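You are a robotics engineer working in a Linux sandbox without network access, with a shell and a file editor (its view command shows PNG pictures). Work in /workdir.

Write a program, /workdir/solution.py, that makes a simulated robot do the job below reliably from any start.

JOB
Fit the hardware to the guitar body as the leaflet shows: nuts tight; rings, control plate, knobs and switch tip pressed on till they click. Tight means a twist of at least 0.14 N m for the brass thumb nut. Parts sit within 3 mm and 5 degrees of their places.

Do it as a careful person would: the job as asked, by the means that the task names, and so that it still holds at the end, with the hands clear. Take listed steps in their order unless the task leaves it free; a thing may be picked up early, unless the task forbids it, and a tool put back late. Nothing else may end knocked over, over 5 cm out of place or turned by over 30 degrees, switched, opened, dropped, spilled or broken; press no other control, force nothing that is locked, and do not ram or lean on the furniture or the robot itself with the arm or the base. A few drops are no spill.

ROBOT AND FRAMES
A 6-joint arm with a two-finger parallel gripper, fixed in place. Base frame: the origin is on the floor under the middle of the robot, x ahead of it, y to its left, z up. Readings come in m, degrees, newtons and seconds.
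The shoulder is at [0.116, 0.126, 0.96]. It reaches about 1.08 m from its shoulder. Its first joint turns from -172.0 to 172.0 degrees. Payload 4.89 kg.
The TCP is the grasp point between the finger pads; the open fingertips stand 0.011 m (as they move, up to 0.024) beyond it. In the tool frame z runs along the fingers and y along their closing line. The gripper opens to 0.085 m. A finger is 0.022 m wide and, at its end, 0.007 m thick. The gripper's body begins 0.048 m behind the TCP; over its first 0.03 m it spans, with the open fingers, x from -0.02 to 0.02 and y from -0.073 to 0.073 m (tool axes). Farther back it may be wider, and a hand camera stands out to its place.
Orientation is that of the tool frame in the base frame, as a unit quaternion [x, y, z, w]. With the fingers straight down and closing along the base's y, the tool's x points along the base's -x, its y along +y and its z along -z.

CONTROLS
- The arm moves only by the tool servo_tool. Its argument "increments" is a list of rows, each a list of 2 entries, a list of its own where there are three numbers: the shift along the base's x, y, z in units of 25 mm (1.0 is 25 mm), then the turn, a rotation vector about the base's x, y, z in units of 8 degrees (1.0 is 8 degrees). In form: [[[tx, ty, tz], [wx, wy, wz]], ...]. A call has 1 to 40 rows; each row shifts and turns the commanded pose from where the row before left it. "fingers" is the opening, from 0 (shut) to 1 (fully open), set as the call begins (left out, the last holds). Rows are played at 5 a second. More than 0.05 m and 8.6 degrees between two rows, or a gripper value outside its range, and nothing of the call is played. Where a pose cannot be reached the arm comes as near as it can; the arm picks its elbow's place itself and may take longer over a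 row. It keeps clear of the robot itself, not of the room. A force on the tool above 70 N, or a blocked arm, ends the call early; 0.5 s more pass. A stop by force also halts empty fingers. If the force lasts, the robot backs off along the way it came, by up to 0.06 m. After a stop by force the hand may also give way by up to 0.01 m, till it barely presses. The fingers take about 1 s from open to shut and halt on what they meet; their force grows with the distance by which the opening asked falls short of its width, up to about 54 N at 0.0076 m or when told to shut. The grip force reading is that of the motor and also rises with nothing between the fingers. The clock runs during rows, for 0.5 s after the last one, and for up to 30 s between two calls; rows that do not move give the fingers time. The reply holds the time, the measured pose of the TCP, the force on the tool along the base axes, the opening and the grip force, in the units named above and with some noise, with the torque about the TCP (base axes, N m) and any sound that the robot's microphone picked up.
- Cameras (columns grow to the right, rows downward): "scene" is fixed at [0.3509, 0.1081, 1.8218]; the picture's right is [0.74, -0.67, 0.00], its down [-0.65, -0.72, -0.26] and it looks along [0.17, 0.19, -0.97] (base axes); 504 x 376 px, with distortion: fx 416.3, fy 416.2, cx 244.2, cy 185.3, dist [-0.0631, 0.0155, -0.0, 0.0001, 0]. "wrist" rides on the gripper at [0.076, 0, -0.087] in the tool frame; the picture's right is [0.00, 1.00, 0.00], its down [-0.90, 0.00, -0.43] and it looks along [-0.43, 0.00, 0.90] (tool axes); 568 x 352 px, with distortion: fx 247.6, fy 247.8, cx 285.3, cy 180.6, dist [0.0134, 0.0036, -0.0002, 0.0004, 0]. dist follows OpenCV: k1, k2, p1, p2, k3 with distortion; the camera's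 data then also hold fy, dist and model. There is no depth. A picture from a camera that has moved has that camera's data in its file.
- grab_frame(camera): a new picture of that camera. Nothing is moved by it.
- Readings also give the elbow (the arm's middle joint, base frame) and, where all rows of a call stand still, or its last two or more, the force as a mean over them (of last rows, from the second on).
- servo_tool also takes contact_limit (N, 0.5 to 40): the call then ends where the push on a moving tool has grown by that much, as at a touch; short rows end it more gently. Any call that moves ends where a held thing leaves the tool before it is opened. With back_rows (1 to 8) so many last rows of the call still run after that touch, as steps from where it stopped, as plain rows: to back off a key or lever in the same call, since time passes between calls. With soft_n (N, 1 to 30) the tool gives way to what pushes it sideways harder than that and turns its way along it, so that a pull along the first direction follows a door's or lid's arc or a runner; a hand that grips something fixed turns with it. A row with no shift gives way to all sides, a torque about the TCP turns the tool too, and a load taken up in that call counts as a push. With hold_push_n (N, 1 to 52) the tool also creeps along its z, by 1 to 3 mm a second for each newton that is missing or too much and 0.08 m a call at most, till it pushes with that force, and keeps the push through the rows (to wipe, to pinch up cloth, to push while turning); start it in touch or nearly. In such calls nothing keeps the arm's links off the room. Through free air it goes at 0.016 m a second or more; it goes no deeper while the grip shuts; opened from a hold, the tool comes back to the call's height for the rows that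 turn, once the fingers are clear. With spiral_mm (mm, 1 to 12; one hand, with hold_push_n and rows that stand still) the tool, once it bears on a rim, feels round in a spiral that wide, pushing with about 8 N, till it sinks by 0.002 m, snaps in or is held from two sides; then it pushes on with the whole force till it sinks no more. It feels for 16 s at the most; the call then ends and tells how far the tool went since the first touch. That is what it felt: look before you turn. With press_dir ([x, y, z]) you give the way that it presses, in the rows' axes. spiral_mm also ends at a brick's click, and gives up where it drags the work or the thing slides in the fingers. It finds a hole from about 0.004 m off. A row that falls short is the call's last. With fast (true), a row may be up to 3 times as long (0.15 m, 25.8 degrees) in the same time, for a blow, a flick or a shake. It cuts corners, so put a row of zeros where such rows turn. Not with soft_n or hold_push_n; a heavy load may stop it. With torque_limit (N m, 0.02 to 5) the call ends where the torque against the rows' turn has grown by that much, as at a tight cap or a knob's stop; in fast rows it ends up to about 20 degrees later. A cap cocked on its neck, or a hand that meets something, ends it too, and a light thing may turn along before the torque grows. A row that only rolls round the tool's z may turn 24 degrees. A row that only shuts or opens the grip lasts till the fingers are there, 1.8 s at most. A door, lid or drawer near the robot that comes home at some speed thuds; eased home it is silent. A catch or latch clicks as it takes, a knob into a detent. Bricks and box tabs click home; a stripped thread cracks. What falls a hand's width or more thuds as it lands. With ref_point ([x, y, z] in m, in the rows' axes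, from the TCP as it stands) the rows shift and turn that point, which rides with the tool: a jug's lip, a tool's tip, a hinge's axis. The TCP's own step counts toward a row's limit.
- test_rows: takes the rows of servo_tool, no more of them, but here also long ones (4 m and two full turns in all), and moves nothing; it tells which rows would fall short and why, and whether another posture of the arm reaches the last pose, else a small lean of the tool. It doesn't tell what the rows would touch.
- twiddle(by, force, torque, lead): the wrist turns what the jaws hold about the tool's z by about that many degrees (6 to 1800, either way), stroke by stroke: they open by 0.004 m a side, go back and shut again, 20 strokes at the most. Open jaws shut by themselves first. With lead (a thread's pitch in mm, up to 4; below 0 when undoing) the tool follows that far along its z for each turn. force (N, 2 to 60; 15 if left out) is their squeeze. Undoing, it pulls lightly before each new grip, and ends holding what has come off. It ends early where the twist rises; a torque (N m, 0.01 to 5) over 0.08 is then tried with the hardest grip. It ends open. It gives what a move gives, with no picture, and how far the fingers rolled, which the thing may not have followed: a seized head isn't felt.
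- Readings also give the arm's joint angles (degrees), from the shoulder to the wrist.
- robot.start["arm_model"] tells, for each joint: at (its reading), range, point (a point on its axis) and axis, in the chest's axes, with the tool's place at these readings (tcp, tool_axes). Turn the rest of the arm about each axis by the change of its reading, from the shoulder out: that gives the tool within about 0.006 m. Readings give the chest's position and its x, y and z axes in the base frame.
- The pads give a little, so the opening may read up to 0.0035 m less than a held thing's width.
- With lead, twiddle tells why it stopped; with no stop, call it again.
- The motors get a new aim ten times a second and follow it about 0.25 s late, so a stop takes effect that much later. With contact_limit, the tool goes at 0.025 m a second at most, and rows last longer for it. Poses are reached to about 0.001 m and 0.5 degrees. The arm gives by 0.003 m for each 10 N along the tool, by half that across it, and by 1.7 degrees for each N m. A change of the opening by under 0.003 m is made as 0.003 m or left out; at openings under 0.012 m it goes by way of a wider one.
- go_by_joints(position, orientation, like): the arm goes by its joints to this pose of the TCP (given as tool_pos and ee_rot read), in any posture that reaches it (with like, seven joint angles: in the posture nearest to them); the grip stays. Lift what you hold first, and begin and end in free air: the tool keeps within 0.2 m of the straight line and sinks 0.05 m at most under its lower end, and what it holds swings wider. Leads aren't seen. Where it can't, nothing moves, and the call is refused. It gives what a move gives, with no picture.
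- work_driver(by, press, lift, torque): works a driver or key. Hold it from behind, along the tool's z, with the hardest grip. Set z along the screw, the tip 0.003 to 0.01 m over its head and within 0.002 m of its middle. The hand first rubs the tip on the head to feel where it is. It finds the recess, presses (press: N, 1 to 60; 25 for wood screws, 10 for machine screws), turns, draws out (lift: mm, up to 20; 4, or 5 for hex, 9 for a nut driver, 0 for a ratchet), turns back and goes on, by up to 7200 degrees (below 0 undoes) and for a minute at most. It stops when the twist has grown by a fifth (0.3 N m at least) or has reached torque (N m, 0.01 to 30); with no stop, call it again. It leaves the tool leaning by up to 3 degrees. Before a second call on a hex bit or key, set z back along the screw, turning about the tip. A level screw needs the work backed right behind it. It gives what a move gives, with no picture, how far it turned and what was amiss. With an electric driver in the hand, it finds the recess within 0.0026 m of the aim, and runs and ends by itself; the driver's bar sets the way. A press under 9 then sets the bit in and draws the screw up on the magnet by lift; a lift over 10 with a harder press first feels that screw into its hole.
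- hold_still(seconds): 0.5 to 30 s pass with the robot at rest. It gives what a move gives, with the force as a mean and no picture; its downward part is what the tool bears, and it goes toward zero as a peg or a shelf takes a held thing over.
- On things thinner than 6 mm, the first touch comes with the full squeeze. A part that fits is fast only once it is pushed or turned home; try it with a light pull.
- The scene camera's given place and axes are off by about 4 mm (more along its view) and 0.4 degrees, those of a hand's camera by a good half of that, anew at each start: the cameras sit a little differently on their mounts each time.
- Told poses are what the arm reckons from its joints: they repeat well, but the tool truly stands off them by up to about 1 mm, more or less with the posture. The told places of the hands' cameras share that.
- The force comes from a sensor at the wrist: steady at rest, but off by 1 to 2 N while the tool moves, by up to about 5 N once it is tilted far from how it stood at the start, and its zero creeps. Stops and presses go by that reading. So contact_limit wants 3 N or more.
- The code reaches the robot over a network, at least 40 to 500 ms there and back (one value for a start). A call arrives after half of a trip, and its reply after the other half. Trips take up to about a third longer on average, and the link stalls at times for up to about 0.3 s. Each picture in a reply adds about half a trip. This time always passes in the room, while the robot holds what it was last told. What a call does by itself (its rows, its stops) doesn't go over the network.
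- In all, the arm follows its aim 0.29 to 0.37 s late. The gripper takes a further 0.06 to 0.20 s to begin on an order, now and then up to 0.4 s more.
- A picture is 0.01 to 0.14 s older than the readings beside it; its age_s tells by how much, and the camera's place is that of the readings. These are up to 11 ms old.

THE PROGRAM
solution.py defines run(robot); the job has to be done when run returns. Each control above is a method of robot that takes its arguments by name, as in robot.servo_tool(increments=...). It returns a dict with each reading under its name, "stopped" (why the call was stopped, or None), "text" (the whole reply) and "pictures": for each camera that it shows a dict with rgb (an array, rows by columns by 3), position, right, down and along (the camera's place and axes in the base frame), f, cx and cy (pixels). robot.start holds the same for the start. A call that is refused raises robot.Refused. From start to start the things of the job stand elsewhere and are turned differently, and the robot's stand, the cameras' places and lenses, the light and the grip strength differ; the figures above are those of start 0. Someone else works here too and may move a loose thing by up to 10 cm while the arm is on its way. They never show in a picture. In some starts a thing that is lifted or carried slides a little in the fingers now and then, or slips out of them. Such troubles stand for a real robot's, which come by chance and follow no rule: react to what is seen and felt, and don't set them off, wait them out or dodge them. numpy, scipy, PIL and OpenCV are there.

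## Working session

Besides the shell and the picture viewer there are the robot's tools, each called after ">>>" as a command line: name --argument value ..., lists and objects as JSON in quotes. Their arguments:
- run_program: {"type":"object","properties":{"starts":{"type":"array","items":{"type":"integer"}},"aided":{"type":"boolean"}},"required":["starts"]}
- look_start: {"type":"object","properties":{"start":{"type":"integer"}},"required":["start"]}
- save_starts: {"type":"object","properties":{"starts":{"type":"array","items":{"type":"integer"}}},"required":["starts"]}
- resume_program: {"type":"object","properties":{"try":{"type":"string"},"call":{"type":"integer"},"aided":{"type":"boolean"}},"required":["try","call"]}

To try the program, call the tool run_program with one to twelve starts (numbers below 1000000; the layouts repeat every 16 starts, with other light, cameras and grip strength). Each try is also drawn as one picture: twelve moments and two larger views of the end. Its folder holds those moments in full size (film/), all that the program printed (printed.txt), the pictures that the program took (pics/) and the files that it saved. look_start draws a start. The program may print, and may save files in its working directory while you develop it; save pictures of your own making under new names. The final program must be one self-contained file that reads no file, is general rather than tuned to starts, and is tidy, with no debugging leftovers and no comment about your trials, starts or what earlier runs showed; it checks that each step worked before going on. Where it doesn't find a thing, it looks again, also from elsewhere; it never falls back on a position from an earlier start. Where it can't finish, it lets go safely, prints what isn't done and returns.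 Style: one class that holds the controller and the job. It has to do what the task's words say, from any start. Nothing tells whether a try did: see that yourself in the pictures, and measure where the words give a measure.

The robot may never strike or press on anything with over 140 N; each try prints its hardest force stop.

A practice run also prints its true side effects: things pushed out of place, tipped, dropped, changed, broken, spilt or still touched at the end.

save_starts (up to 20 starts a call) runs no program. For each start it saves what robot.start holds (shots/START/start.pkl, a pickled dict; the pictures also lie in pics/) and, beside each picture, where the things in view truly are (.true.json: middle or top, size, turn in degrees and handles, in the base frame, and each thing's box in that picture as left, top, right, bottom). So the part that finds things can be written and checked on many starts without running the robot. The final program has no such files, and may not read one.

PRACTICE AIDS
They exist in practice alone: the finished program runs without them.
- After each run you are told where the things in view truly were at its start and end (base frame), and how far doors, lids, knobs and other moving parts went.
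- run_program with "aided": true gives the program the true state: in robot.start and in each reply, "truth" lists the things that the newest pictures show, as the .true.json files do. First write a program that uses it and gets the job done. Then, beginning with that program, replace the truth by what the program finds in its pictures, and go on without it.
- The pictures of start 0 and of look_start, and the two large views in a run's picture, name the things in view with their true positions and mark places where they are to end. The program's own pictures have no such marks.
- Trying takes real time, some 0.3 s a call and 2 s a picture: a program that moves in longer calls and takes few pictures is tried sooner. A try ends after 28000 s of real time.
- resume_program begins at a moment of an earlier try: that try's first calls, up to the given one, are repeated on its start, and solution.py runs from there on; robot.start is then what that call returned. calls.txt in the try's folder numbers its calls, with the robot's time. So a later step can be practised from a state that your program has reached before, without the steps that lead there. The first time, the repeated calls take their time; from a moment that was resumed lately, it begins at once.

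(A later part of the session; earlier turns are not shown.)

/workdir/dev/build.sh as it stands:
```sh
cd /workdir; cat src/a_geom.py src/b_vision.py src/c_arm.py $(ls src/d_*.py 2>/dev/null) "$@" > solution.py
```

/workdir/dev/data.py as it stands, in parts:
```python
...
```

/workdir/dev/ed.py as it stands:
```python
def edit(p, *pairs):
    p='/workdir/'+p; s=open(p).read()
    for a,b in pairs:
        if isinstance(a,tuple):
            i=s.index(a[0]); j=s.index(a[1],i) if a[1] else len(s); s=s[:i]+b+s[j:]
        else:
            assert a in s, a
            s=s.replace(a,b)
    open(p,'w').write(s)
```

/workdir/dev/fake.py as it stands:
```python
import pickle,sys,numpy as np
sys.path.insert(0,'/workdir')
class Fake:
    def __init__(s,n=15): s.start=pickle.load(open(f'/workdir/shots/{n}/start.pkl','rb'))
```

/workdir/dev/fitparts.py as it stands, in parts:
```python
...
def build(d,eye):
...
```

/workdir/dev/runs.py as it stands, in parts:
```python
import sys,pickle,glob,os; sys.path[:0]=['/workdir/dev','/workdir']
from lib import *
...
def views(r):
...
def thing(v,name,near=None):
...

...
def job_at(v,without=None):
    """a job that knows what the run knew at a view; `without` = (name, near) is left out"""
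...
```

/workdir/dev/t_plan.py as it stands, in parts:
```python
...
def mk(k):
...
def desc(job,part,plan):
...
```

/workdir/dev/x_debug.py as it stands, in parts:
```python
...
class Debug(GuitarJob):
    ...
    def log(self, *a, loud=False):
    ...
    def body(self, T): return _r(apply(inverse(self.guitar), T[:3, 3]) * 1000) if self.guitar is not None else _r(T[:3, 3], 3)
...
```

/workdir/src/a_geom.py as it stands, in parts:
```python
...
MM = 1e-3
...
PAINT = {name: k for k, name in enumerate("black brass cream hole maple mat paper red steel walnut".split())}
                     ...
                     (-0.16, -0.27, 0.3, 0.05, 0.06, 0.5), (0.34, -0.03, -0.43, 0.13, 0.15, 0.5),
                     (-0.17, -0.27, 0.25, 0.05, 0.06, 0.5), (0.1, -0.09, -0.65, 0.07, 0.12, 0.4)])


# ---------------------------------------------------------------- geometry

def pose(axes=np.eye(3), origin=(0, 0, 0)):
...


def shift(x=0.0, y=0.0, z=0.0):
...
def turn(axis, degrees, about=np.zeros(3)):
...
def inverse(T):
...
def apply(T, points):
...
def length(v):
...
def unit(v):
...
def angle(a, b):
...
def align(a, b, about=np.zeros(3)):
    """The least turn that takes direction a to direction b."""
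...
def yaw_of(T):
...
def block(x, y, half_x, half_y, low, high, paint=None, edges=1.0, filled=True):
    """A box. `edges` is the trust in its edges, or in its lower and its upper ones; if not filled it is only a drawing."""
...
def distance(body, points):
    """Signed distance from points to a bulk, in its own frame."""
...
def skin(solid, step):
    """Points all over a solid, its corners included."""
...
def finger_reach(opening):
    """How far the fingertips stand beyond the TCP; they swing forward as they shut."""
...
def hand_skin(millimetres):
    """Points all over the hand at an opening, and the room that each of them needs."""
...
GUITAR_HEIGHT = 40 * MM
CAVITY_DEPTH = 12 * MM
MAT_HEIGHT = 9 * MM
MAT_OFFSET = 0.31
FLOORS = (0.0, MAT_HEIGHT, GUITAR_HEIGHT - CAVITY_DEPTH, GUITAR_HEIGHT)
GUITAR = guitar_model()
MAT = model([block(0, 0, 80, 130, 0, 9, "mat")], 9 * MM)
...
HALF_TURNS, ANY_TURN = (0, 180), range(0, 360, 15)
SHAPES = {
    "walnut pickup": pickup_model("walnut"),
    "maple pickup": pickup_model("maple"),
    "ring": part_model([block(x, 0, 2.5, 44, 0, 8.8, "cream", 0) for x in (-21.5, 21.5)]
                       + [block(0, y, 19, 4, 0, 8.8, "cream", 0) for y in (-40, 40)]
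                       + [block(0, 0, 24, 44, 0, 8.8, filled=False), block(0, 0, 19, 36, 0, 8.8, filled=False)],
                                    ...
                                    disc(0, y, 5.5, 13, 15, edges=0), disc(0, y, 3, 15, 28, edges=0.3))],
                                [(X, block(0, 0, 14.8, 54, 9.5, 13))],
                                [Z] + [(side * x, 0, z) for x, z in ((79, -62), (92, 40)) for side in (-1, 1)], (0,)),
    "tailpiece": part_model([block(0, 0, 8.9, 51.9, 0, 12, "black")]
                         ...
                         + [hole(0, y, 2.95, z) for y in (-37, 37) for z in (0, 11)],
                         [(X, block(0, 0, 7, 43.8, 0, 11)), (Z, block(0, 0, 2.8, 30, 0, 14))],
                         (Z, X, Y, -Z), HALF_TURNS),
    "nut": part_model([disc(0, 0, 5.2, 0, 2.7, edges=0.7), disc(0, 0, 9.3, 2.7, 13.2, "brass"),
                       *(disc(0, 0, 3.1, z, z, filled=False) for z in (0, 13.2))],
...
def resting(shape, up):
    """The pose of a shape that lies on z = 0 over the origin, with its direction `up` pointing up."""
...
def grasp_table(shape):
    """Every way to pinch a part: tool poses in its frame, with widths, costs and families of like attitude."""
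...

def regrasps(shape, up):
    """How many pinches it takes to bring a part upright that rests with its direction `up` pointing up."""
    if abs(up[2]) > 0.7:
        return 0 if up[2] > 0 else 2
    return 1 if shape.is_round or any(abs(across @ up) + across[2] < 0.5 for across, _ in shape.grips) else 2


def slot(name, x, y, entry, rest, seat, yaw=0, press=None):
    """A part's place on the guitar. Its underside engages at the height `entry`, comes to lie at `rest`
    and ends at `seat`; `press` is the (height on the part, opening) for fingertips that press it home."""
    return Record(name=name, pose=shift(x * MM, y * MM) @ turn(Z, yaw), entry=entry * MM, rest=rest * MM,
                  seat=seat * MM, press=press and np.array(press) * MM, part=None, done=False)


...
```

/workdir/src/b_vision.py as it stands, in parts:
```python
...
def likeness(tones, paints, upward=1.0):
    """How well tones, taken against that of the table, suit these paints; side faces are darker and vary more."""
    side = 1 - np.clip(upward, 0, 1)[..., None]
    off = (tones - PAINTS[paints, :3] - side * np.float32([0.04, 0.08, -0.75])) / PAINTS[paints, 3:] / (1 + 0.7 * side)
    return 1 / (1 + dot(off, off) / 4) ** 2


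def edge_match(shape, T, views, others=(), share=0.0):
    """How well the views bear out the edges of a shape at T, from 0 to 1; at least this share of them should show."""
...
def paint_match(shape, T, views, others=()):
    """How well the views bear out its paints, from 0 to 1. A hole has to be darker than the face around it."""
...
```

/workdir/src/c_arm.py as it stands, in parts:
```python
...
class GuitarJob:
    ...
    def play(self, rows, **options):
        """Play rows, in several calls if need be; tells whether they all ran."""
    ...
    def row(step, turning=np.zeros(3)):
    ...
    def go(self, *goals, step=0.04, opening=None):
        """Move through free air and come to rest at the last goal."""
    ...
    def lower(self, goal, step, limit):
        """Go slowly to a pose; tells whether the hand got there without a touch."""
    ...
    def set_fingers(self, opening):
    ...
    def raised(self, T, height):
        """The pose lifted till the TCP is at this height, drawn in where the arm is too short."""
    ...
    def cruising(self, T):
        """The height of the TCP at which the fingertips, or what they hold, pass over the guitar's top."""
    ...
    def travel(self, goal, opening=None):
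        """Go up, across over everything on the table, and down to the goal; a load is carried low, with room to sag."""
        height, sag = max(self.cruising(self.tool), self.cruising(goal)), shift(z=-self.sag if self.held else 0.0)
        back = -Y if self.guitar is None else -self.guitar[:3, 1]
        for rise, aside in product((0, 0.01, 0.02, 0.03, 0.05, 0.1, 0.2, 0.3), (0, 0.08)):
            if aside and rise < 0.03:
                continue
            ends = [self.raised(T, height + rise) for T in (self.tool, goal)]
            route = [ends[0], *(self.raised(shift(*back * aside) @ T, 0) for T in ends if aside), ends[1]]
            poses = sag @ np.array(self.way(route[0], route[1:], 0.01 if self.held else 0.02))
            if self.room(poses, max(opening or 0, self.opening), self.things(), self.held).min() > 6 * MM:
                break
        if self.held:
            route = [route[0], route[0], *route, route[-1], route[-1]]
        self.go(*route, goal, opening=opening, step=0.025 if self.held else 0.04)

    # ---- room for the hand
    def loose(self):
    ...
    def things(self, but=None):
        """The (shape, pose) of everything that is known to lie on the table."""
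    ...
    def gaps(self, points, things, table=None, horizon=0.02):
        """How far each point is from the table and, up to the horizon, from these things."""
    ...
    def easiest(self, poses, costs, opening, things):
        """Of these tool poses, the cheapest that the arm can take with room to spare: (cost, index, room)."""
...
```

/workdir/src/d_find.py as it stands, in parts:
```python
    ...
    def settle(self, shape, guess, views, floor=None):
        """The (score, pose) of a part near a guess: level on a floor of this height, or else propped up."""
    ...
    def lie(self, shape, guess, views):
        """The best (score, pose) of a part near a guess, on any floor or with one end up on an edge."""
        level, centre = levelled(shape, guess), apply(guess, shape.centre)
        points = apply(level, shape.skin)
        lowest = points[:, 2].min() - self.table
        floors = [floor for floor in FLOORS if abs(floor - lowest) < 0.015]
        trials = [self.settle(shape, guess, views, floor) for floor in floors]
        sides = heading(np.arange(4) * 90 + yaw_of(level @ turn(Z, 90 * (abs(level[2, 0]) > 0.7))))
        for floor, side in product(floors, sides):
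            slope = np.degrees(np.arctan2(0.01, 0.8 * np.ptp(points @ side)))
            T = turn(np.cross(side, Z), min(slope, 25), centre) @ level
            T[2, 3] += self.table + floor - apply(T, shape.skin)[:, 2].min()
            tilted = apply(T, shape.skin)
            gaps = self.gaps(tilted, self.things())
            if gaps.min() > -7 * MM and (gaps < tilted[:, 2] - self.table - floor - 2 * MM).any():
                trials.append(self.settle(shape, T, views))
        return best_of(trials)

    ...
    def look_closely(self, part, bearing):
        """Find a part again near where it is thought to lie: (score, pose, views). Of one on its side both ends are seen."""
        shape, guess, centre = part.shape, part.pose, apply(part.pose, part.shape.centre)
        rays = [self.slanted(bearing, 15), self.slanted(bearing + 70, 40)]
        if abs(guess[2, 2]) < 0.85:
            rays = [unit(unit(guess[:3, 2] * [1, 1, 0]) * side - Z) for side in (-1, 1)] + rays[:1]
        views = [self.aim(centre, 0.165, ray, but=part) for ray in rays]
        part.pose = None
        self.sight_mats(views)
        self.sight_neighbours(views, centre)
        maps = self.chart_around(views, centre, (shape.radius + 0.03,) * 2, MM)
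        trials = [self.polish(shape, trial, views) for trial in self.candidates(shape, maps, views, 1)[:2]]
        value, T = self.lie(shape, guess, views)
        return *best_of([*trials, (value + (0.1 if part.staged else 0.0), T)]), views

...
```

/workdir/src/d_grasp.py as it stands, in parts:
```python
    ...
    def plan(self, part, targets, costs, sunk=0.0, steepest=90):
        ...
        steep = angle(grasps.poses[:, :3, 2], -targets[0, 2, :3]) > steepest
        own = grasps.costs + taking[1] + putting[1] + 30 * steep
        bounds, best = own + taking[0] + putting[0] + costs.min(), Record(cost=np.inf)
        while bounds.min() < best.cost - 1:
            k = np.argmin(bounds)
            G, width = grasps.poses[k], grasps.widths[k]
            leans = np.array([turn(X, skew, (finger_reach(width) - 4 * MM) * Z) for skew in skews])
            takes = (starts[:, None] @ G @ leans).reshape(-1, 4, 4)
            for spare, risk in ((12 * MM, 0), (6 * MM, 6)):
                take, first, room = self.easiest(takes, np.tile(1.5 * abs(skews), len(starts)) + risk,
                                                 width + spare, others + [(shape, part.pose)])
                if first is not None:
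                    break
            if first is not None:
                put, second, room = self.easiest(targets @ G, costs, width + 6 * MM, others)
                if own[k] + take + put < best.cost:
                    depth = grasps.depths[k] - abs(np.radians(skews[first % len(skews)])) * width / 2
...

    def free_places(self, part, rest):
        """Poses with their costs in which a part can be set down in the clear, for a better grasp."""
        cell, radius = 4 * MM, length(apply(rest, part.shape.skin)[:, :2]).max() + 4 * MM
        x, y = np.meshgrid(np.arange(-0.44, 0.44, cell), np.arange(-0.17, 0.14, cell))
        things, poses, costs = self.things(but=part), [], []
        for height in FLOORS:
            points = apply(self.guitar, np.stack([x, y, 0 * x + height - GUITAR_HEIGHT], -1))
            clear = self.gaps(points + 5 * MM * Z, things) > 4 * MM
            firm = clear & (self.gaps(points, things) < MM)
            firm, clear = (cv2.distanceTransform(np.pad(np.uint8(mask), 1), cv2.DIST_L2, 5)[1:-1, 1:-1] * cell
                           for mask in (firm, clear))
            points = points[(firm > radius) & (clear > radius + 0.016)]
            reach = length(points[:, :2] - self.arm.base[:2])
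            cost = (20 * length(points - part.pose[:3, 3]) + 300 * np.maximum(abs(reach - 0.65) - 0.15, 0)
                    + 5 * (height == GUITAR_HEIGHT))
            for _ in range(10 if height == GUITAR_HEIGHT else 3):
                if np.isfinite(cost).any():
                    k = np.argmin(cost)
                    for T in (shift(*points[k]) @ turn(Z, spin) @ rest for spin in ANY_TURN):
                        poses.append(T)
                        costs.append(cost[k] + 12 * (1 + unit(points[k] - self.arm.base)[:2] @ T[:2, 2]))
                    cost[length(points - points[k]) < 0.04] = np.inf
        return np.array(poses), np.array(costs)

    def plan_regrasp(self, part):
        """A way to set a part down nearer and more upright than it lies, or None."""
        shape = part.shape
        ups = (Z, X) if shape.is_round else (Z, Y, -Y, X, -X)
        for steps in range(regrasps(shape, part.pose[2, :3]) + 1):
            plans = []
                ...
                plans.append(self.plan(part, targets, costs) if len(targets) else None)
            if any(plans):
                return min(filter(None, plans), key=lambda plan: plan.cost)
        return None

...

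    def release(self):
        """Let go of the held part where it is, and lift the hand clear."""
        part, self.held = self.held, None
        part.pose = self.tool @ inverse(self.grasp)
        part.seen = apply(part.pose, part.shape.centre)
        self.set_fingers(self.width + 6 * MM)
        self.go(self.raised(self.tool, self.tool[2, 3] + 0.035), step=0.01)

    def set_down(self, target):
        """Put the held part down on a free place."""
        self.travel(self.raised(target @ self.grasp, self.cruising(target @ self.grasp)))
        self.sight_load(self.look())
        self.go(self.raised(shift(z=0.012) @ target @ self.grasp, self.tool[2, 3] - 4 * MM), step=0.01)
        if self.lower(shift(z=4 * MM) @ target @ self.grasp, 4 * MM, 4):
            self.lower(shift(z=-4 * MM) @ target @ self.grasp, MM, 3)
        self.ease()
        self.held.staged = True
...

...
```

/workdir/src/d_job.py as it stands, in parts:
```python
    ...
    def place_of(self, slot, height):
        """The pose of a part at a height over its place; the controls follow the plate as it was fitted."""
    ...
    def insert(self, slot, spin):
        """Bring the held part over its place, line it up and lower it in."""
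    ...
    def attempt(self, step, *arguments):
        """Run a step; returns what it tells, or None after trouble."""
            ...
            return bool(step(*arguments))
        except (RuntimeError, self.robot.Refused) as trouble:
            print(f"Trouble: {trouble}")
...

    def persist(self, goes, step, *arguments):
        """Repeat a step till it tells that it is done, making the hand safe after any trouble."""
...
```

```bash
cd /workdir && cat > /tmp/e.py <<'E'
import sys; sys.path.insert(0,'/workdir/dev')
from ed import edit
edit('src/a_geom.py',
('''                     (-0.17, -0.27, 0.25, 0.05, 0.06, 0.5), (0.1, -0.09, -0.65, 0.07, 0.12, 0.4)])
''','''                     (-0.17, -0.27, 0.25, 0.05, 0.06, 0.5), (0.1, -0.09, -0.65, 0.07, 0.12, 0.4)])
# How the tone changes on an upright face; there brass mirrors the table.
SIDE_TONES = np.float32([(0.17, 0.45, -0.7) if name == "brass" else (0.04, 0.08, -0.75) for name in PAINT])
'''),
('''FLOORS = (0.0, MAT_HEIGHT, GUITAR_HEIGHT - CAVITY_DEPTH, GUITAR_HEIGHT)
''','''FLOORS = (0.0, MAT_HEIGHT, GUITAR_HEIGHT, GUITAR_HEIGHT - CAVITY_DEPTH, GUITAR_HEIGHT + 13.5 * MM)
'''))
edit('src/b_vision.py',('side * np.float32([0.04, 0.08, -0.75])','side * SIDE_TONES[paints]'))
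edit('src/d_find.py',
('''        floors = [floor for floor in FLOORS if abs(floor - lowest) < 0.015]
''','''        floors = sorted(FLOORS, key=lambda floor: abs(floor - lowest))
        floors = floors[:1] + [floor for floor in floors[1:] if abs(floor - lowest) < 0.015]
'''))
edit('src/d_grasp.py',('for height in FLOORS:','for height in FLOORS[:3]:'))
edit('src/d_job.py',('except (RuntimeError, self.robot.Refused) as trouble:','except Exception as trouble:'))
edit('src/c_arm.py',
('''        height, sag = max(self.cruising(self.tool), self.cruising(goal)), shift(z=-self.sag if self.held else 0.0)
''','''        height = max(self.cruising(self.tool), self.cruising(goal))
        sag = shift(z=-(self.sag if self.held else 0.012))
'''),
('''        if self.held:
            route = [route[0], route[0], *route, route[-1], route[-1]]
        self.go(*route, goal, opening=opening, step=0.025 if self.held else 0.04)
''','''        pause = 2 if self.held or rise else 0
        self.go(*route[:1] * pause, *route, *route[-1:] * pause, goal, opening=opening, step=0.025 if self.held else 0.04)
'''))
E
python3 /tmp/e.py; bash dev/build.sh; cat > dev/t9.py <<'E'
import sys,time; sys.path.insert(0,'/workdir/dev')
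from runs import *
V=views('027_start3'); ims=[]; S=SHAPES['bridge']
for cs in ((346,348,350),(352,354,356),(303,305,307)):
    vs=[V[c] for c in cs]; G=thing(V[346] if cs[0]>340 else vs[0],'bridge'); job=job_at(vs[0],('bridge',G[:3,3])); 
    for name,g in (('true',G),('flip',G@turn(Y,180,np.array([0,0,.0055])))):
        v,T=job.settle(S,g,vs,0.0 if cs[0]>340 else .009); o=job.things()
        print(cs,name,"%.2f"%v,"edge %.2f paint %.2f"%(edge_match(S,T,vs,o,.3),paint_match(S,T,vs,o)))
E
python3 dev/t9.py; grep -n "DROP\|bridge" runs/027_start3/log.txt | cut -c1-170 | head -50
```

```text
(346, 348, 350) true 0.21 edge 0.53 paint 0.35
(346, 348, 350) flip 0.28 edge 0.49 paint 0.52
(352, 354, 356) true 0.28 edge 0.53 paint 0.48
(352, 354, 356) flip 0.29 edge 0.49 paint 0.53
(303, 305, 307) true 0.20 edge 0.49 paint 0.36
(303, 305, 307) flip 0.20 edge 0.46 paint 0.39
5:[30 t58]    cand bridge ['0.57 [0.394, 0.791, 0.756] t0', '0.32 [0.388, 0.784, 0.756] t0']
20:[43 t118] DROP walnut pickup [330.5, -14.2, 16.6] row 7 of 25
46:[97 t228] DROP maple pickup [65.2, -0.8, 26.5] row 0 of 3
58:[118 t279] DROP ring [1.3, -5.2, 35.8] row 27 of 32
93:[186 t423] DROP ring [63.6, -1.5, 26.4] row 0 of 2
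109:[217 t484] DROP tailpiece [-206.0, 9.5, 45.7] row 10 of 18
127:[258 t566] ==== fill bridge
128:[262 t574]    close bridge 0.72 [0.394, 0.791, 0.755] t0 2
129:[262 t574] pick bridge [0.394, 0.791, 0.755] t0 c9 w14+12 tilt 0/0 tip [0.0, 0.0, 1.5] 
132:[269 t591] insert bridge
133:[270 t594] DROP bridge [-228.9, 5.5, 45.8] row 12 of 23
134:[272 t598] TROUBLE the bridge has slipped out of the fingers
135:[274 t601] ==== fill bridge
136:[274 t601] HUNT bridge 0
137:[278 t610]    cand bridge ['0.53 [0.51, 0.671, 0.746] t89', '0.19 [0.412, 0.629, 0.78] t95']
139:[284 t635]    close bridge 0.68 [0.51, 0.672, 0.747] t90 3
140:[284 t635] pick bridge [0.51, 0.672, 0.747] t90 c81 w14+6 tilt 50/40 tip [3.6, 26.9, 7.0] 
148:[301 t695] ==== fill bridge
150:[307 t714]    close bridge 0.30 [0.478, 0.681, 0.793] t89 3
152:[313 t746]    close bridge 0.36 [0.478, 0.681, 0.793] t89 3
153:[313 t746] pick bridge [0.478, 0.681, 0.793] t89 c51 w14+12 tilt 65/25 tip [0.0, 1.4, 2.4] 
155:[315 t772] TROUBLE the bridge is no longer where it was
156:[317 t776] ==== fill bridge
158:[323 t798]    close bridge 0.60 [0.433, 0.707, 0.756] t89 3
159:[329 t825]    close bridge 0.54 [0.433, 0.707, 0.755] t89 3
160:[329 t825] pick bridge [0.433, 0.707, 0.755] t89 c45 w14+12 tilt 15/75 tip [-3.1, 0.8, 7.0] 
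168:[344 t871] ==== fill bridge
169:[350 t890]    close bridge 0.31 [0.438, 0.532, 0.784] t90 3
170:[356 t919]    close bridge 0.41 [0.438, 0.532, 0.784] t90 3
171:[356 t919] pick bridge [0.438, 0.532, 0.784] t90 c55 w14+12 tilt 55/35 tip [0.0, -1.3, 3.6] 
174:[364 t950] insert bridge
176:[366 t955] TROUBLE the bridge has shifted in the fingers
180:[373 t975] ==== fill bridge
181:[379 t994]    close bridge 0.36 [0.582, 0.384, 0.784] t89 3
182:[379 t994] pick bridge [0.582, 0.384, 0.784] t89 c44 w14+12 tilt 65/25 tip [0.0, -1.4, 2.4] 
185:[389 t1026] insert bridge
199:[416 t1097] inspect bridge False 0.32 [-0.9, 0.5, 6.9, 0.1, 0.2, 0.2]
201:[420 t1110] inspect bridge False 0.31 [-0.7, 0.7, 6.2, 0.0, -0.1, 0.1]
202:[420 t1110] TROUBLE the bridge is not in its place
203:[422 t1114] ==== fill bridge
204:[426 t1123]    close bridge 0.39 [0.617, 0.55, 0.787] t179 2
205:[426 t1123] pick bridge [0.617, 0.55, 0.787] t179 c54 w14+12 tilt 15/75 tip [0.0, 1.1, 9.5] 
210:[436 t1150] TROUBLE the bridge has slipped out of the fingers
211:[438 t1154] ==== fill bridge
213:[442 t1162] inspect bridge False 0.35 [-0.6, 0.1, 6.5, 0.1, 0.1, -0.1]
215:[446 t1175] inspect bridge False 0.33 [-0.1, 0.1, 6.4, 0.0, -0.2, -0.2]
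216:[446 t1175] TROUBLE the bridge is not in its place
217:[448 t1178] ==== fill bridge
218:[452 t1188]    close bridge 0.67 [0.618, 0.548, 0.79] t179 2
219:[452 t1188] pick bridge [0.618, 0.548, 0.79] t179 c54 w14+12 tilt 15/75 tip [0.0, 1.1, 9.5] 
```

```bash
cd /workdir && cat > /tmp/e.py <<'E'
import sys; sys.path.insert(0,'/workdir/dev')
from ed import edit
edit('src/a_geom.py',
('''                                [(X, block(0, 0, 14.8, 54, 9.5, 13))],
''','''                                [(X, block(0, 0, 14.8, 54, 9.5, 13)), (Z, block(0, 0, 10, 46, 0, 13))],
'''),
('''                         [(X, block(0, 0, 7, 43.8, 0, 11)), (Z, block(0, 0, 2.8, 30, 0, 14))],
''','''                         [(X, block(0, 0, 7, 43.8, 0, 11)), (Z, block(0, 0, 2.8, 30, 0, 14))]
                         + [(Z, block(0, y, 7, 6.3, 0, 11)) for y in (-37.5, 37.5)],
'''),
(('def regrasps(shape, up):','def slot('),'''def stages(shape):
    """Poses to set a part down in, in groups from the most wanted: upright, leaning so that it drops
    upright, on its end, on its side."""
    if shape.is_round:
        return [[resting(shape, Z)], [resting(shape, X)]]
    ups = np.unique(shape.ups.round(3), axis=0)
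    return [[resting(shape, Z)], [shift(z=LEANING_GAP) @ resting(shape, turn(Y, lean)[:3, 2]) for lean in (-40, 40)],
            [resting(shape, up) for up in ups if abs(up[1]) > 0.9], [resting(shape, up) for up in ups if abs(up[0]) > 0.9]]


'''),
('''MAT_OFFSET = 0.31
''','''MAT_OFFSET = 0.31
LEANING_GAP = 3 * MM
'''))
edit('src/d_grasp.py',
('''            for spare, risk in ((12 * MM, 0), (6 * MM, 6)):
                take, first, room = self.easiest(takes, np.tile(1.5 * abs(skews), len(starts)) + risk,
                                                 width + spare, others + [(shape, part.pose)])
                if first is not None:
                    break
''','''            first, room = None, distance(shape, apply(G, hand_skin(round(width / MM) + 2)[0])).min() - 0.3 * MM
            for spare, risk in ((12 * MM, 0), (6 * MM, 6)) if room > 0 else ():
                take, first, room = self.easiest(takes, np.tile(1.5 * abs(skews), len(starts)) + risk,
                                                 width + spare, others + [(shape, part.pose)])
                if first is not None:
                    break
'''),
('''                        costs.append(cost[k] + 12 * (1 + unit(points[k] - self.arm.base)[:2] @ T[:2, 2]))
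''','''                        outward = unit(points[k] - self.arm.base)[:2] @ T[:2, 2]
                        costs.append(cost[k] + 12 * (1 + outward) * part.shape.is_round)
'''),
(('''        shape = part.shape
        ups = (Z, X)''','''            if any(plans):'''),'''        for rests in stages(part.shape)[:1 if part.pose[2, 2] > 0.7 else None]:
            plans = []
            for rest in rests:
                targets, costs = self.free_places(part, rest)
                sunk = -apply(rest, part.shape.skin)[:, 2].min()
                plans.append(self.plan(part, targets, costs, sunk) if len(targets) else None)
'''),
(('''    def release(self):''','''    def set_down('''),'''    def release(self):
        """Let go of the held part where it is, and lift the hand clear; a finger that is under it is drawn aside first."""
        part, self.held = self.held, None
        part.pose = self.tool @ inverse(self.grasp)
        part.seen = apply(part.pose, part.shape.centre)
        closing = self.tool[:3, 1]
        if abs(closing[2]) > 0.6:
            self.play([self.row(1.5 * MM * Z)] + [self.STILL] * 2)
        self.set_fingers(self.width + 6 * MM)
        if abs(closing[2]) > 0.6:
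            self.lower(shift(*unit(-closing[:2] * closing[2]) * 0.016, MM) @ self.tool, 2 * MM, 8)
            part.pose = align(part.pose[:3, 2], Z, part.seen) @ part.pose
        self.go(self.raised(self.tool, self.tool[2, 3] + 0.035), step=0.01)

'''),
('''            self.lower(shift(z=-4 * MM) @ target @ self.grasp, MM, 3)
''','''            self.lower(shift(z=-4 * MM - LEANING_GAP) @ target @ self.grasp, MM, 3)
'''))
edit('src/d_find.py',('(value + (0.1 if part.staged else 0.0), T)','(value * (1.6 if part.staged else 1.0), T)'))
E
python3 /tmp/e.py; bash dev/build.sh; cat > dev/t9.py <<'E'
from t_plan import *
for k in (6,8,0,3):
  for name,ups in (('bridge',(X,-Z)),('tailpiece',(X,)),('control plate',(unit(np.array([92.,0,40])),unit(np.array([79.,0,-62]))))):
    for up in ups:
        job=mk(k); part=[p for p in job.parts if p.name==name][0]; S=part.shape
        c=apply(part.pose,S.centre); yaw=np.degrees(np.arctan2(part.pose[1,1],part.pose[0,1]))-90
        part.pose=shift(c[0],c[1],job.table+.009)@turn(Z,yaw)@resting(S,up); t0=time.time()
        plan=job.plan_regrasp(part)
        print(k,name[:6],np.round(up,1),plan and desc(job,part,plan)+' shallow'*int(plan.shallow)+' at %s up %s'%(np.round(apply(inverse(job.guitar),plan.target[:3,3])*1e3).astype(int),np.round(plan.target[2,:3],1)),'%.1fs'%(time.time()-t0),flush=True)
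E
cd dev; python3 t9.py
```

```text
6 bridge [1. 0. 0.] c40 w14+12 tilt 15/75 cam 56/34 tip [-3 -1  7] at [-369   29   13] up [0. 1. 0.] 1.8s
6 bridge [-0. -0. -1.] c40 w14+12 tilt 15/75 cam 56/34 tip [ 0 -1  9] at [-361   23   13] up [0. 1. 0.] 2.0s
6 tailpi [1. 0. 0.] c42 w12+12 tilt 15/75 cam 56/34 tip [-5 -1  6] at [-340   68   21] up [0. 1. 0.] 4.0s
6 contro [0.9 0.  0.4] c42 w13+12 tilt 28/28 cam 34/34 tip [  1 -16   7] at [-294  -41  -22] up [0.9 0.  0.4] 3.2s
6 contro [ 0.8  0.  -0.6] c46 w13+12 tilt 41/28 cam 45/34 tip [  1 -16   7] at [-294  -41  -22] up [0.9 0.  0.4] 3.2s
8 bridge [1. 0. 0.] c42 w14+12 tilt 15/75 cam 56/34 tip [-3 -1  7] at [-336  -87   13] up [0. 1. 0.] 2.3s
8 bridge [-0. -0. -1.] c41 w14+12 tilt 15/75 cam 56/34 tip [ 0 -1  9] at [-329  -92   13] up [0. 1. 0.] 2.1s
8 tailpi [1. 0. 0.] c43 w12+12 tilt 15/75 cam 56/34 tip [-5  1  6] at [-288  -84   21] up [ 0. -1.  0.] 2.4s
8 contro [0.9 0.  0.4] None 0.6s
8 contro [ 0.8  0.  -0.6] None 0.6s
0 bridge [1. 0. 0.] c71 w11+12 tilt 0/50 cam 41/61 tip [  3 -42   6] at [300  29 -24] up [0.6 0.  0.8] 5.1s
0 bridge [-0. -0. -1.] c40 w14+12 tilt 15/75 cam 56/34 tip [ 0 -1  9] at [-350  113   13] up [0. 1. 0.] 1.9s
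0 tailpi [1. 0. 0.] c41 w12+12 tilt 15/75 cam 56/34 tip [-5 -1  6] at [-302  116   21] up [0. 1. 0.] 3.1s
0 contro [0.9 0.  0.4] c54 w13+12 tilt 25/51 cam 38/56 tip [ 2 16  7] at [-308  -20  -22] up [0.6 0.  0.8] 3.4s
0 contro [ 0.8  0.  -0.6] c58 w13+12 tilt 42/53 cam 43/53 tip [ 3 -9  7] at [-324  -20  -22] up [0.6 0.  0.8] 3.4s
3 bridge [1. 0. 0.] c42 w14+12 tilt 15/75 cam 56/34 tip [-3  1  7] at [-390  -85   13] up [ 0. -1.  0.] 5.7s
3 bridge [-0. -0. -1.] c42 w14+12 tilt 15/75 cam 56/34 tip [0 1 9] at [-385  -76   13] up [ 0. -1.  0.] 5.0s
3 tailpi [1. 0. 0.] c42 w12+12 tilt 15/75 cam 56/34 tip [-5 -1  6] at [-318  -16   21] up [0. 1. 0.] 3.2s
3 contro [0.9 0.  0.4] None 0.6s
3 contro [ 0.8  0.  -0.6] None 0.6s
```

```bash
cd /workdir/dev && cat > t9.py <<'E'
from t_plan import *
job=mk(6)
for name,up in (('bridge',X),('tailpiece',X),('control plate',unit(np.array([92.,0,40])))):
    part=[p for p in job.parts if p.name==name][0]; S=part.shape
    c=apply(part.pose,S.centre); yaw=np.degrees(np.arctan2(part.pose[1,1],part.pose[0,1]))-90
    part.pose=shift(c[0],c[1],job.table+.009)@turn(Z,yaw)@resting(S,up)
    for rest in stages(S)[1]:
        if rest[2,0]<0: continue
        targets,costs=job.free_places(part,rest)
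        print(name,np.unique(np.round(apply(inverse(job.guitar),targets[:,:3,3]),2)[::24],axis=0).tolist())
        g=grasp_table(S); up=rest[2,:3]; slopes=up@g.poses[:,:3,:3]
        clear=(g.poses[:,:3,3]@up+finger_reach(g.widths)*slopes[:,2]-.012*abs(slopes[:,0])-(g.widths/2+8*MM)*abs(slopes[:,1])-(S.skin@up).min()+.003)
        ok=np.flatnonzero((angle(slopes,-Z)<78)&(clear>.7*MM)&(abs(g.poses[:,2,1])>.9)); ok=ok[np.argsort(g.costs[ok]+.3*angle(slopes[ok],-Z))]
        print(len(ok))
        for k in ok[:60:6]:
            G,w=g.poses[k],g.widths[k]; p,m=hand_skin(round(w/MM)+6); z=apply(rest@G,p)[:,2]-m
            print('  c%.0f d%.1f tilt %.0f clear %.1f flat %.1f @%s'%(g.costs[k],g.depths[k]*1e3,angle(slopes[k],-Z),clear[k]*1e3,z.min()*1e3,np.round(p[z.argmin()]*1e3)),np.round(apply(G,finger_reach(w)*Z)*1e3),'self %.1f'%(1e3*distance(S, apply(G, hand_skin(round(w / MM) + 2)[0])).min()),np.round(job.easiest(targets@G,costs,w+.006,job.things(but=part))[2]*1e3,1))
E
python3 t9.py
```

```text
Traceback (most recent call last):
  File "/workdir/dev/t9.py", line 10, in <module>
    print(name,np.unique(np.round(apply(inverse(job.guitar),targets[:,:3,3]),2)[::24],axis=0).tolist())
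                                                            ~~~~~~~^^^^^^^^
IndexError: too many indices for array: array is 1-dimensional, but 3 were indexed
```

```bash
cd /workdir && cat > /tmp/e.py <<'E'
import sys; sys.path.insert(0,'/workdir/dev')
from ed import edit
edit('src/d_grasp.py',
(('    def free_places(','    def plan_regrasp('),'''    def free_places(self, part, rest):
        """Poses with their costs in which a part can be set down in the clear, for a better grasp."""
        cell, things, poses, costs = 4 * MM, self.things(but=part), [], []
        x, y = np.meshgrid(np.arange(-0.44, 0.44, cell), np.arange(-0.17, 0.14, cell))
        for height in FLOORS[:3]:
            points = apply(self.guitar, np.stack([x, y, 0 * x + height - GUITAR_HEIGHT], -1))
            clear = self.gaps(points + 5 * MM * Z, things) > 4 * MM
            firm = clear & (self.gaps(points, things) < MM)
            firm, clear = (cv2.distanceTransform(np.pad(np.uint8(mask), 1), cv2.DIST_L2, 5)[1:-1, 1:-1] * cell
                           for mask in (firm, clear))
            reach = length(points[..., :2] - self.arm.base[:2])
            burden = (20 * length(points - part.pose[:3, 3]) + 300 * np.maximum(abs(reach - 0.65) - 0.15, 0)
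                      + 5 * (height == GUITAR_HEIGHT) + 100 * np.maximum(part.shape.radius + 0.03 - clear, 0))
            for spin in ANY_TURN:
                footprint = np.zeros((41, 41), np.uint8)
                columns, rows = np.int32(np.round(apply(turn(Z, spin) @ rest, part.shape.skin)[:, :2] / cell)).T + 20
                footprint[rows, columns] = 1
                fits = cv2.erode(np.uint8((firm > 5 * MM) & (clear > 0.02)), footprint, borderValue=0) > 0
                places, cost = points[fits], burden[fits]
                for _ in range(10 if height == GUITAR_HEIGHT else 3):
                    if np.isfinite(cost).any():
                        k = np.argmin(cost)
                        poses.append(shift(*places[k]) @ turn(Z, yaw_of(self.guitar) + spin) @ rest)
                        outward = unit(places[k] - self.arm.base)[:2] @ poses[-1][:2, 2]
                        costs.append(cost[k] + 12 * (1 + outward) * part.shape.is_round)
                        cost[length(places - places[k]) < 0.04] = np.inf
        return np.array(poses), np.array(costs)

'''))
E
python3 /tmp/e.py; bash dev/build.sh; cd dev; python3 t9.py
```

```text
bridge [[-0.41, 0.03, -0.03], [-0.15, -0.04, 0.01], [-0.1, 0.08, 0.01], [0.02, -0.07, 0.01], [0.06, -0.05, 0.01], [0.13, 0.06, 0.01], [0.17, -0.12, -0.03]]
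2878
  c15 d3.0 tilt 50 clear 0.9 flat -1.8 @[-12. -18.  24.] [-1.  0.  7.] self 1.0 -0.5
  c20 d3.0 tilt 50 clear 0.9 flat -1.8 @[-12.  18.  24.] [ -1. -10.   7.] self 1.0 -0.5
  c22 d3.0 tilt 50 clear 0.9 flat -1.8 @[-12.  18.  24.] [-1. 15.  7.] self 1.0 -0.5
  c23 d2.0 tilt 50 clear 1.6 flat -1.2 @[-12.  18.  24.] [ 0. -0.  7.] self 1.0 0.3
  c25 d2.0 tilt 50 clear 1.6 flat -1.2 @[-12. -18.  24.] [ 0. -5.  7.] self 1.0 0.3
  c26 d7.0 tilt 50 clear 1.0 flat -1.8 @[ -2. -17.  24.] [-1. 38.  6.] self -1.0 -0.4
  c26 d7.0 tilt 50 clear 1.0 flat -1.8 @[-12.  17.  24.] [-1. 40.  6.] self -1.0 -0.4
  c26 d2.6 tilt 50 clear 1.0 flat -1.8 @[ 12. -18.  24.] [ 0. -5.  7.] self 1.0 -0.5
  c27 d2.9 tilt 50 clear 0.8 flat -2.0 @[-12. -18.  24.] [  0. -15.   7.] self 1.0 -0.5
  c27 d6.6 tilt 50 clear 0.8 flat -2.0 @[ 12. -17.  24.] [  0. -35.   6.] self -1.0 -0.5
tailpiece [[-0.34, 0.07, -0.02], [-0.07, 0.09, 0.01], [0.03, -0.07, 0.01], [0.22, 0.05, -0.03]]
4654
  c11 d10.0 tilt 50 clear 0.9 flat -1.9 @[-12.  17.  24.] [-3.  0.  6.] self 1.0 -1.8
  c13 d9.7 tilt 50 clear 1.2 flat -1.6 @[ 12. -17.  24.] [-1.  0.  6.] self 1.0 -1.6
  c14 d9.0 tilt 50 clear 2.2 flat -0.6 @[-12.  17.  24.] [-1.  0.  6.] self 1.0 -0.6
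  c15 d8.7 tilt 51 clear 1.3 flat -1.5 @[ 12. -17.  24.] [ 0. -0.  6.] self 1.0 -1.4
  c15 d10.0 tilt 50 clear 1.6 flat -1.2 @[-12.  17.  24.] [-2.  9.  6.] self 1.0 -1.2
  c15 d8.6 tilt 52 clear 0.8 flat -2.0 @[-12. -17.  24.] [0. 0. 6.] self 1.0 -1.9
  c16 d9.4 tilt 50 clear 1.3 flat -1.5 @[-12. -17.  24.] [-1.  9.  6.] self 1.0 -1.4
  c16 d7.8 tilt 50 clear 2.4 flat -0.4 @[-12.  17.  24.] [ 1. -0.  6.] self 1.0 -0.3
  c17 d9.0 tilt 50 clear 2.2 flat -0.6 @[-12.  17.  24.] [-1. -9.  6.] self 1.0 -0.6
  c17 d9.0 tilt 50 clear 1.6 flat -1.1 @[-12.  17.  24.] [-0.  9.  6.] self 1.0 -1.1
control plate [[-0.28, -0.05, -0.02], [-0.28, -0.02, -0.02], [0.03, -0.06, 0.01], [0.07, -0.07, 0.01], [0.22, 0.07, -0.03]]
5914
  c13 d10.0 tilt 50 clear 1.0 flat -1.7 @[-12.  18.  24.] [-3.  0.  7.] self -1.0 -1.7
  c14 d10.0 tilt 50 clear 1.7 flat -1.1 @[  2. -18.  24.] [-2.  0.  7.] self -1.0 -1.0
  c14 d10.4 tilt 51 clear 0.8 flat -2.0 @[ 12. -18.  24.] [-2.  0.  7.] self -1.0 -1.9
  c15 d10.8 tilt 50 clear 1.6 flat -1.2 @[ 12. -18.  24.] [-2.  0.  7.] self -1.0 -1.1
  c15 d10.0 tilt 50 clear 2.3 flat -0.4 @[  2. -18.  24.] [-1.  0.  7.] self -1.0 -0.4
  c15 d10.3 tilt 51 clear 1.4 flat -1.3 @[-12.  18.  24.] [-1.  0.  7.] self -1.0 -1.3
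  c16 d10.9 tilt 50 clear 1.4 flat -1.4 @[ 12. -18.  24.] [-2.  8.  7.] self -1.0 -1.3
  c16 d10.2 tilt 50 clear 2.2 flat -0.5 @[-12. -18.  24.] [-1. -0.  7.] self -1.0 -0.5
  c16 d10.1 tilt 51 clear 1.0 flat -1.8 @[-12. -18.  24.] [-1. -8.  7.] self -1.1 -1.7
  c17 d10.3 tilt 50 clear 2.3 flat -0.4 @[  2. -18.  24.] [-1. -8.  7.] self -1.5 -0.4
```

```bash
cd /workdir && sed -i 's/^LEANING_GAP = 3 \* MM/LEANING_GAP = 4.5 * MM/' src/a_geom.py && bash dev/build.sh; cat > dev/t9.py <<'E'
from t_plan import *
for k in (6,8,0,3):
  for name,ups in (('bridge',(X,)),('tailpiece',(X,)),('control plate',(unit(np.array([92.,0,40])),unit(np.array([79.,0,-62]))))):
    for up in ups:
        job=mk(k); part=[p for p in job.parts if p.name==name][0]; S=part.shape
        for s in job.slots:
            if s.name==name: break
            q=[p for p in job.loose() if p.name==s.name][0]; q.pose=job.place_of(s,s.seat); s.part=q
        c=apply(part.pose,S.centre); yaw=np.degrees(np.arctan2(part.pose[1,1],part.pose[0,1]))-90
        part.pose=shift(c[0],c[1],job.table+.009)@turn(Z,yaw)@resting(S,up); t0=time.time()
        plan=job.plan_regrasp(part)
        print(k,name[:6],np.round(up,1),plan and desc(job,part,plan)+' shallow'*int(plan.shallow)+' at %s up %s'%(np.round(apply(inverse(job.guitar),plan.target[:3,3])*1e3).astype(int),np.round(plan.target[2,:3],1)),'%.1fs'%(time.time()-t0),flush=True)
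E
cd dev; python3 t9.py
```

```text
6 bridge [1. 0. 0.] c42 w14+12 tilt 0/50 cam 41/61 tip [-1  0  7] at [-417   30  -31] up [0.6 0.  0.8] 7.6s
6 tailpi [1. 0. 0.] c38 w12+12 tilt 0/50 cam 41/61 tip [-2  0  6] at [-344   62  -21] up [0.6 0.  0.8] 2.8s
6 contro [0.9 0.  0.4] c52 w13+12 tilt 28/52 cam 34/54 tip [  1 -16   7] at [-296  -11  -20] up [0.6 0.  0.8] 3.9s
6 contro [ 0.8  0.  -0.6] c56 w13+12 tilt 41/52 cam 45/54 tip [  1 -16   7] at [-296  -11  -20] up [0.6 0.  0.8] 4.1s
8 bridge [1. 0. 0.] c50 w14+12 tilt 0/50 cam 41/61 tip [0 0 7] shallow at [-306 -110  -22] up [0.6 0.  0.8] 12.5s
8 tailpi [1. 0. 0.] c40 w12+12 tilt 0/50 cam 41/61 tip [-2  0  6] at [-289 -110  -21] up [0.6 0.  0.8] 3.1s
8 contro [0.9 0.  0.4] c52 w13+12 tilt 28/52 cam 35/55 tip [  1 -16   7] at [-308  -55  -20] up [0.6 0.  0.8] 3.9s
8 contro [ 0.8  0.  -0.6] c70 w13+12 tilt 40/56 cam 34/51 tip [ 3 11  7] at [-295  -58  -20] up [0.6 0.  0.8] 9.9s
0 bridge [1. 0. 0.] c43 w14+12 tilt 0/50 cam 41/61 tip [-1  0  7] at [-417   78  -31] up [0.6 0.  0.8] 9.7s
0 tailpi [1. 0. 0.] c42 w12+12 tilt 10/51 cam 31/56 tip [0 0 6] at [-308   78  -21] up [0.6 0.  0.8] 4.2s
0 contro [0.9 0.  0.4] c52 w13+12 tilt 28/52 cam 34/55 tip [ 1 16  7] at [-308   -7  -20] up [0.6 0.  0.8] 3.9s
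0 contro [ 0.8  0.  -0.6] c56 w13+12 tilt 41/52 cam 45/55 tip [ 1 16  7] at [-308   -7  -20] up [0.6 0.  0.8] 4.2s
3 bridge [1. 0. 0.] c49 w14+12 tilt 0/50 cam 41/61 tip [0 0 7] shallow at [-376  -45  -22] up [0.6 0.  0.8] 14.7s
3 tailpi [1. 0. 0.] c45 w12+12 tilt 0/50 cam 41/61 tip [-2  0  6] at [-316    1  -21] up [0.6 0.  0.8] 5.6s
3 contro [0.9 0.  0.4] c52 w13+12 tilt 28/52 cam 34/54 tip [  1 -16   7] at [-300  -79  -20] up [0.6 0.  0.8] 3.5s
3 contro [ 0.8  0.  -0.6] c57 w13+12 tilt 41/52 cam 45/55 tip [ 1 16  7] at [-283  -72  -20] up [0.6 0.  0.8] 4.3s
```

```bash
cd /workdir
cat > dev/x_topple.py <<'E'


# ================= development only: toppled parts =================
_RNG = np.random.default_rng(int(time.time()))
class Topple(Debug):
    dropped = {}
    def insert(self, slot, spin):
        if self.dropped.get(id(slot), 0) >= 2: return super().insert(slot, spin)
        self.dropped[id(slot)] = self.dropped.get(id(slot), 0) + 1
        part = self.held
        part.pose = self.tool @ inverse(self.grasp)
        lean = _RNG.choice([-1, 1]) * _RNG.uniform(55, 72)
        targets, costs = self.free_places(part, resting(part.shape, turn(Y, lean)[:3, 2]))
        for height in (0.02, 0.03, 0.04, 0.05, 0.06):
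            poses = shift(z=height) @ targets @ self.grasp
            k = self.easiest(poses, costs + _RNG.uniform(0, 8, len(costs)), self.width + 0.03, self.things())[1]
            if k is not None: break
        self.travel(poses[k])
        self.log("DROP", part.name, self.body(self.tool @ inverse(self.grasp)), "lean %.0f h %.2f" % (lean, height), "row")
        self.held = None; part.seen = apply(self.tool @ inverse(self.grasp), part.shape.centre); part.pose = None
        self.set_fingers(self.width + 0.03)
        self.go(self.raised(shift(*self.tool[:3, 2] * -0.02) @ self.tool, self.tool[2, 3] + 0.05), step=0.01)
    def do(self):
        self.persist(2, self.survey)
        for slot in self.slots:
            if slot.name in ("tailpiece", "bridge", "control plate") and not self.persist(12, self.fill, slot):
                self.log("GAVE UP", slot.name, loud=True)
        self.attempt(self.go, self.raised(self.tool, self.table + 0.25))
def _quiet(self, step, *a):
    try: return bool(step(*a))
    except (RuntimeError, self.robot.Refused) as e:
        if step.__name__ != "fill": self.log("TROUBLE in", step.__name__, e, loud=True)
Debug.attempt = _quiet
_log = Debug.log
Debug.log = lambda self, *a, loud=False: _log(self, *a, loud=loud and not str(a[0]).startswith(("HUNT", "inspect")))
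Debug = Topple
E
bash dev/build.sh dev/x_debug.py dev/x_topple.py; python3 -c "import solution"
```

```text
(no output)
```

>>> run_program --starts '[6,8]'

```text
start 6: the program ran to its end; ended at 1512 s after 516 calls; force stops 0; side effects: none; picture: runs/028_start6/film.png
truly, at the start (base frame, m): guitar body middle [0.697, 0.406, 0.773], turned -41.0 degrees; maple pickup middle [0.964, 0.274, 0.762], turned 3.0 degrees; walnut pickup middle [1.021, 0.2, 0.762], turned -51.0 degrees; bridge middle [0.412, 0.687, 0.747], turned -68.0 degrees; tailpiece middle [0.536, 0.67, 0.755], turned -45.0 degrees; pickup ring middle [0.869, 0.181, 0.753], turned -51.0 degrees; pickup ring middle [0.947, 0.137, 0.753], turned -75.0 degrees; brass thumb nut middle [0.556, 0.617, 0.755], turned -45.0 degrees; brass thumb nut middle [0.494, 0.79, 0.746], turned -86.0 degrees; control plate middle [0.456, 0.582, 0.764], turned -132.0 degrees; wooden knob middle [0.393, 0.513, 0.748], turned 113.0 degrees; wooden knob middle [0.376, 0.597, 0.757], turned 124.0 degrees; switch tip middle [0.597, 0.635, 0.755], turned 171.0 degrees; hardware board middle [0.488, 0.622, 0.744], turned -45.0 degrees
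truly, at the end (base frame, m): guitar body middle [0.697, 0.406, 0.773], turned -41.0 degrees; maple pickup middle [0.964, 0.274, 0.762], turned 3.0 degrees; walnut pickup middle [1.021, 0.2, 0.762], turned -51.0 degrees; bridge middle [0.454, 0.442, 0.747], turned -132.0 degrees; tailpiece middle [0.614, 0.479, 0.788], turned -41.0 degrees; pickup ring middle [0.869, 0.181, 0.753], turned -51.0 degrees; pickup ring middle [0.947, 0.137, 0.753], turned -75.0 degrees; brass thumb nut middle [0.557, 0.617, 0.755], turned -45.0 degrees; control plate middle [0.585, 0.378, 0.784], turned -41.0 degrees; wooden knob middle [0.393, 0.513, 0.748], turned 113.0 degrees; wooden knob middle [0.376, 0.597, 0.757], turned 124.0 degrees; switch tip middle [0.595, 0.634, 0.755], turned -157.0 degrees; hardware board middle [0.488, 0.622, 0.744], turned -45.0 degrees; guitar leaflet middle [0.929, 0.626, 0.873], turned -40.0 degrees
[416] GAVE UP bridge
[516] end t1512 cpu 434

start 8: the program ran to its end; ended at 1656 s after 548 calls; force stops 0; side effects: none; picture: runs/028_start8/film.png
truly, at the start (base frame, m): guitar body middle [0.721, 0.488, 0.773], turned -45.0 degrees; maple pickup middle [0.951, 0.336, 0.762], turned -45.0 degrees; walnut pickup middle [1.066, 0.264, 0.76], turned -171.0 degrees; bridge middle [0.359, 0.71, 0.747], turned 114.0 degrees; tailpiece middle [0.523, 0.7, 0.755], turned 40.0 degrees; pickup ring middle [0.859, 0.244, 0.753], turned -45.0 degrees; pickup ring middle [0.916, 0.188, 0.753], turned -45.0 degrees; brass thumb nut middle [0.529, 0.605, 0.746], turned -22.0 degrees; brass thumb nut middle [0.503, 0.84, 0.746], turned -84.0 degrees; control plate middle [0.47, 0.675, 0.764], turned -45.0 degrees; wooden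 knob middle [0.393, 0.586, 0.748], turned -131.0 degrees; wooden knob middle [0.536, 0.774, 0.757], turned -123.0 degrees; switch tip middle [0.376, 0.648, 0.755], turned -103.0 degrees
truly, at the end (base frame, m): guitar body middle [0.721, 0.488, 0.773], turned -45.0 degrees; maple pickup middle [0.951, 0.336, 0.762], turned -45.0 degrees; walnut pickup middle [1.066, 0.264, 0.76], turned -171.0 degrees; bridge middle [0.436, 0.625, 0.756], turned -97.0 degrees; tailpiece middle [0.645, 0.567, 0.788], turned -45.0 degrees; pickup ring middle [0.859, 0.244, 0.753], turned -45.0 degrees; pickup ring middle [0.916, 0.188, 0.753], turned -45.0 degrees; brass thumb nut middle [0.529, 0.605, 0.746], turned -22.0 degrees; brass thumb nut middle [0.503, 0.84, 0.746], turned -84.0 degrees; control plate middle [0.607, 0.468, 0.784], turned -45.0 degrees; wooden knob middle [0.393, 0.586, 0.748], turned -131.0 degrees; wooden knob middle [0.535, 0.773, 0.757], turned -123.0 degrees; switch tip middle [0.378, 0.647, 0.755], turned -17.0 degrees; hardware board middle [0.487, 0.693, 0.744], turned -45.0 degrees; guitar leaflet middle [0.929, 0.7, 0.873], turned -47.0 degrees
[467] GAVE UP bridge
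[548] end t1656 cpu 573
```

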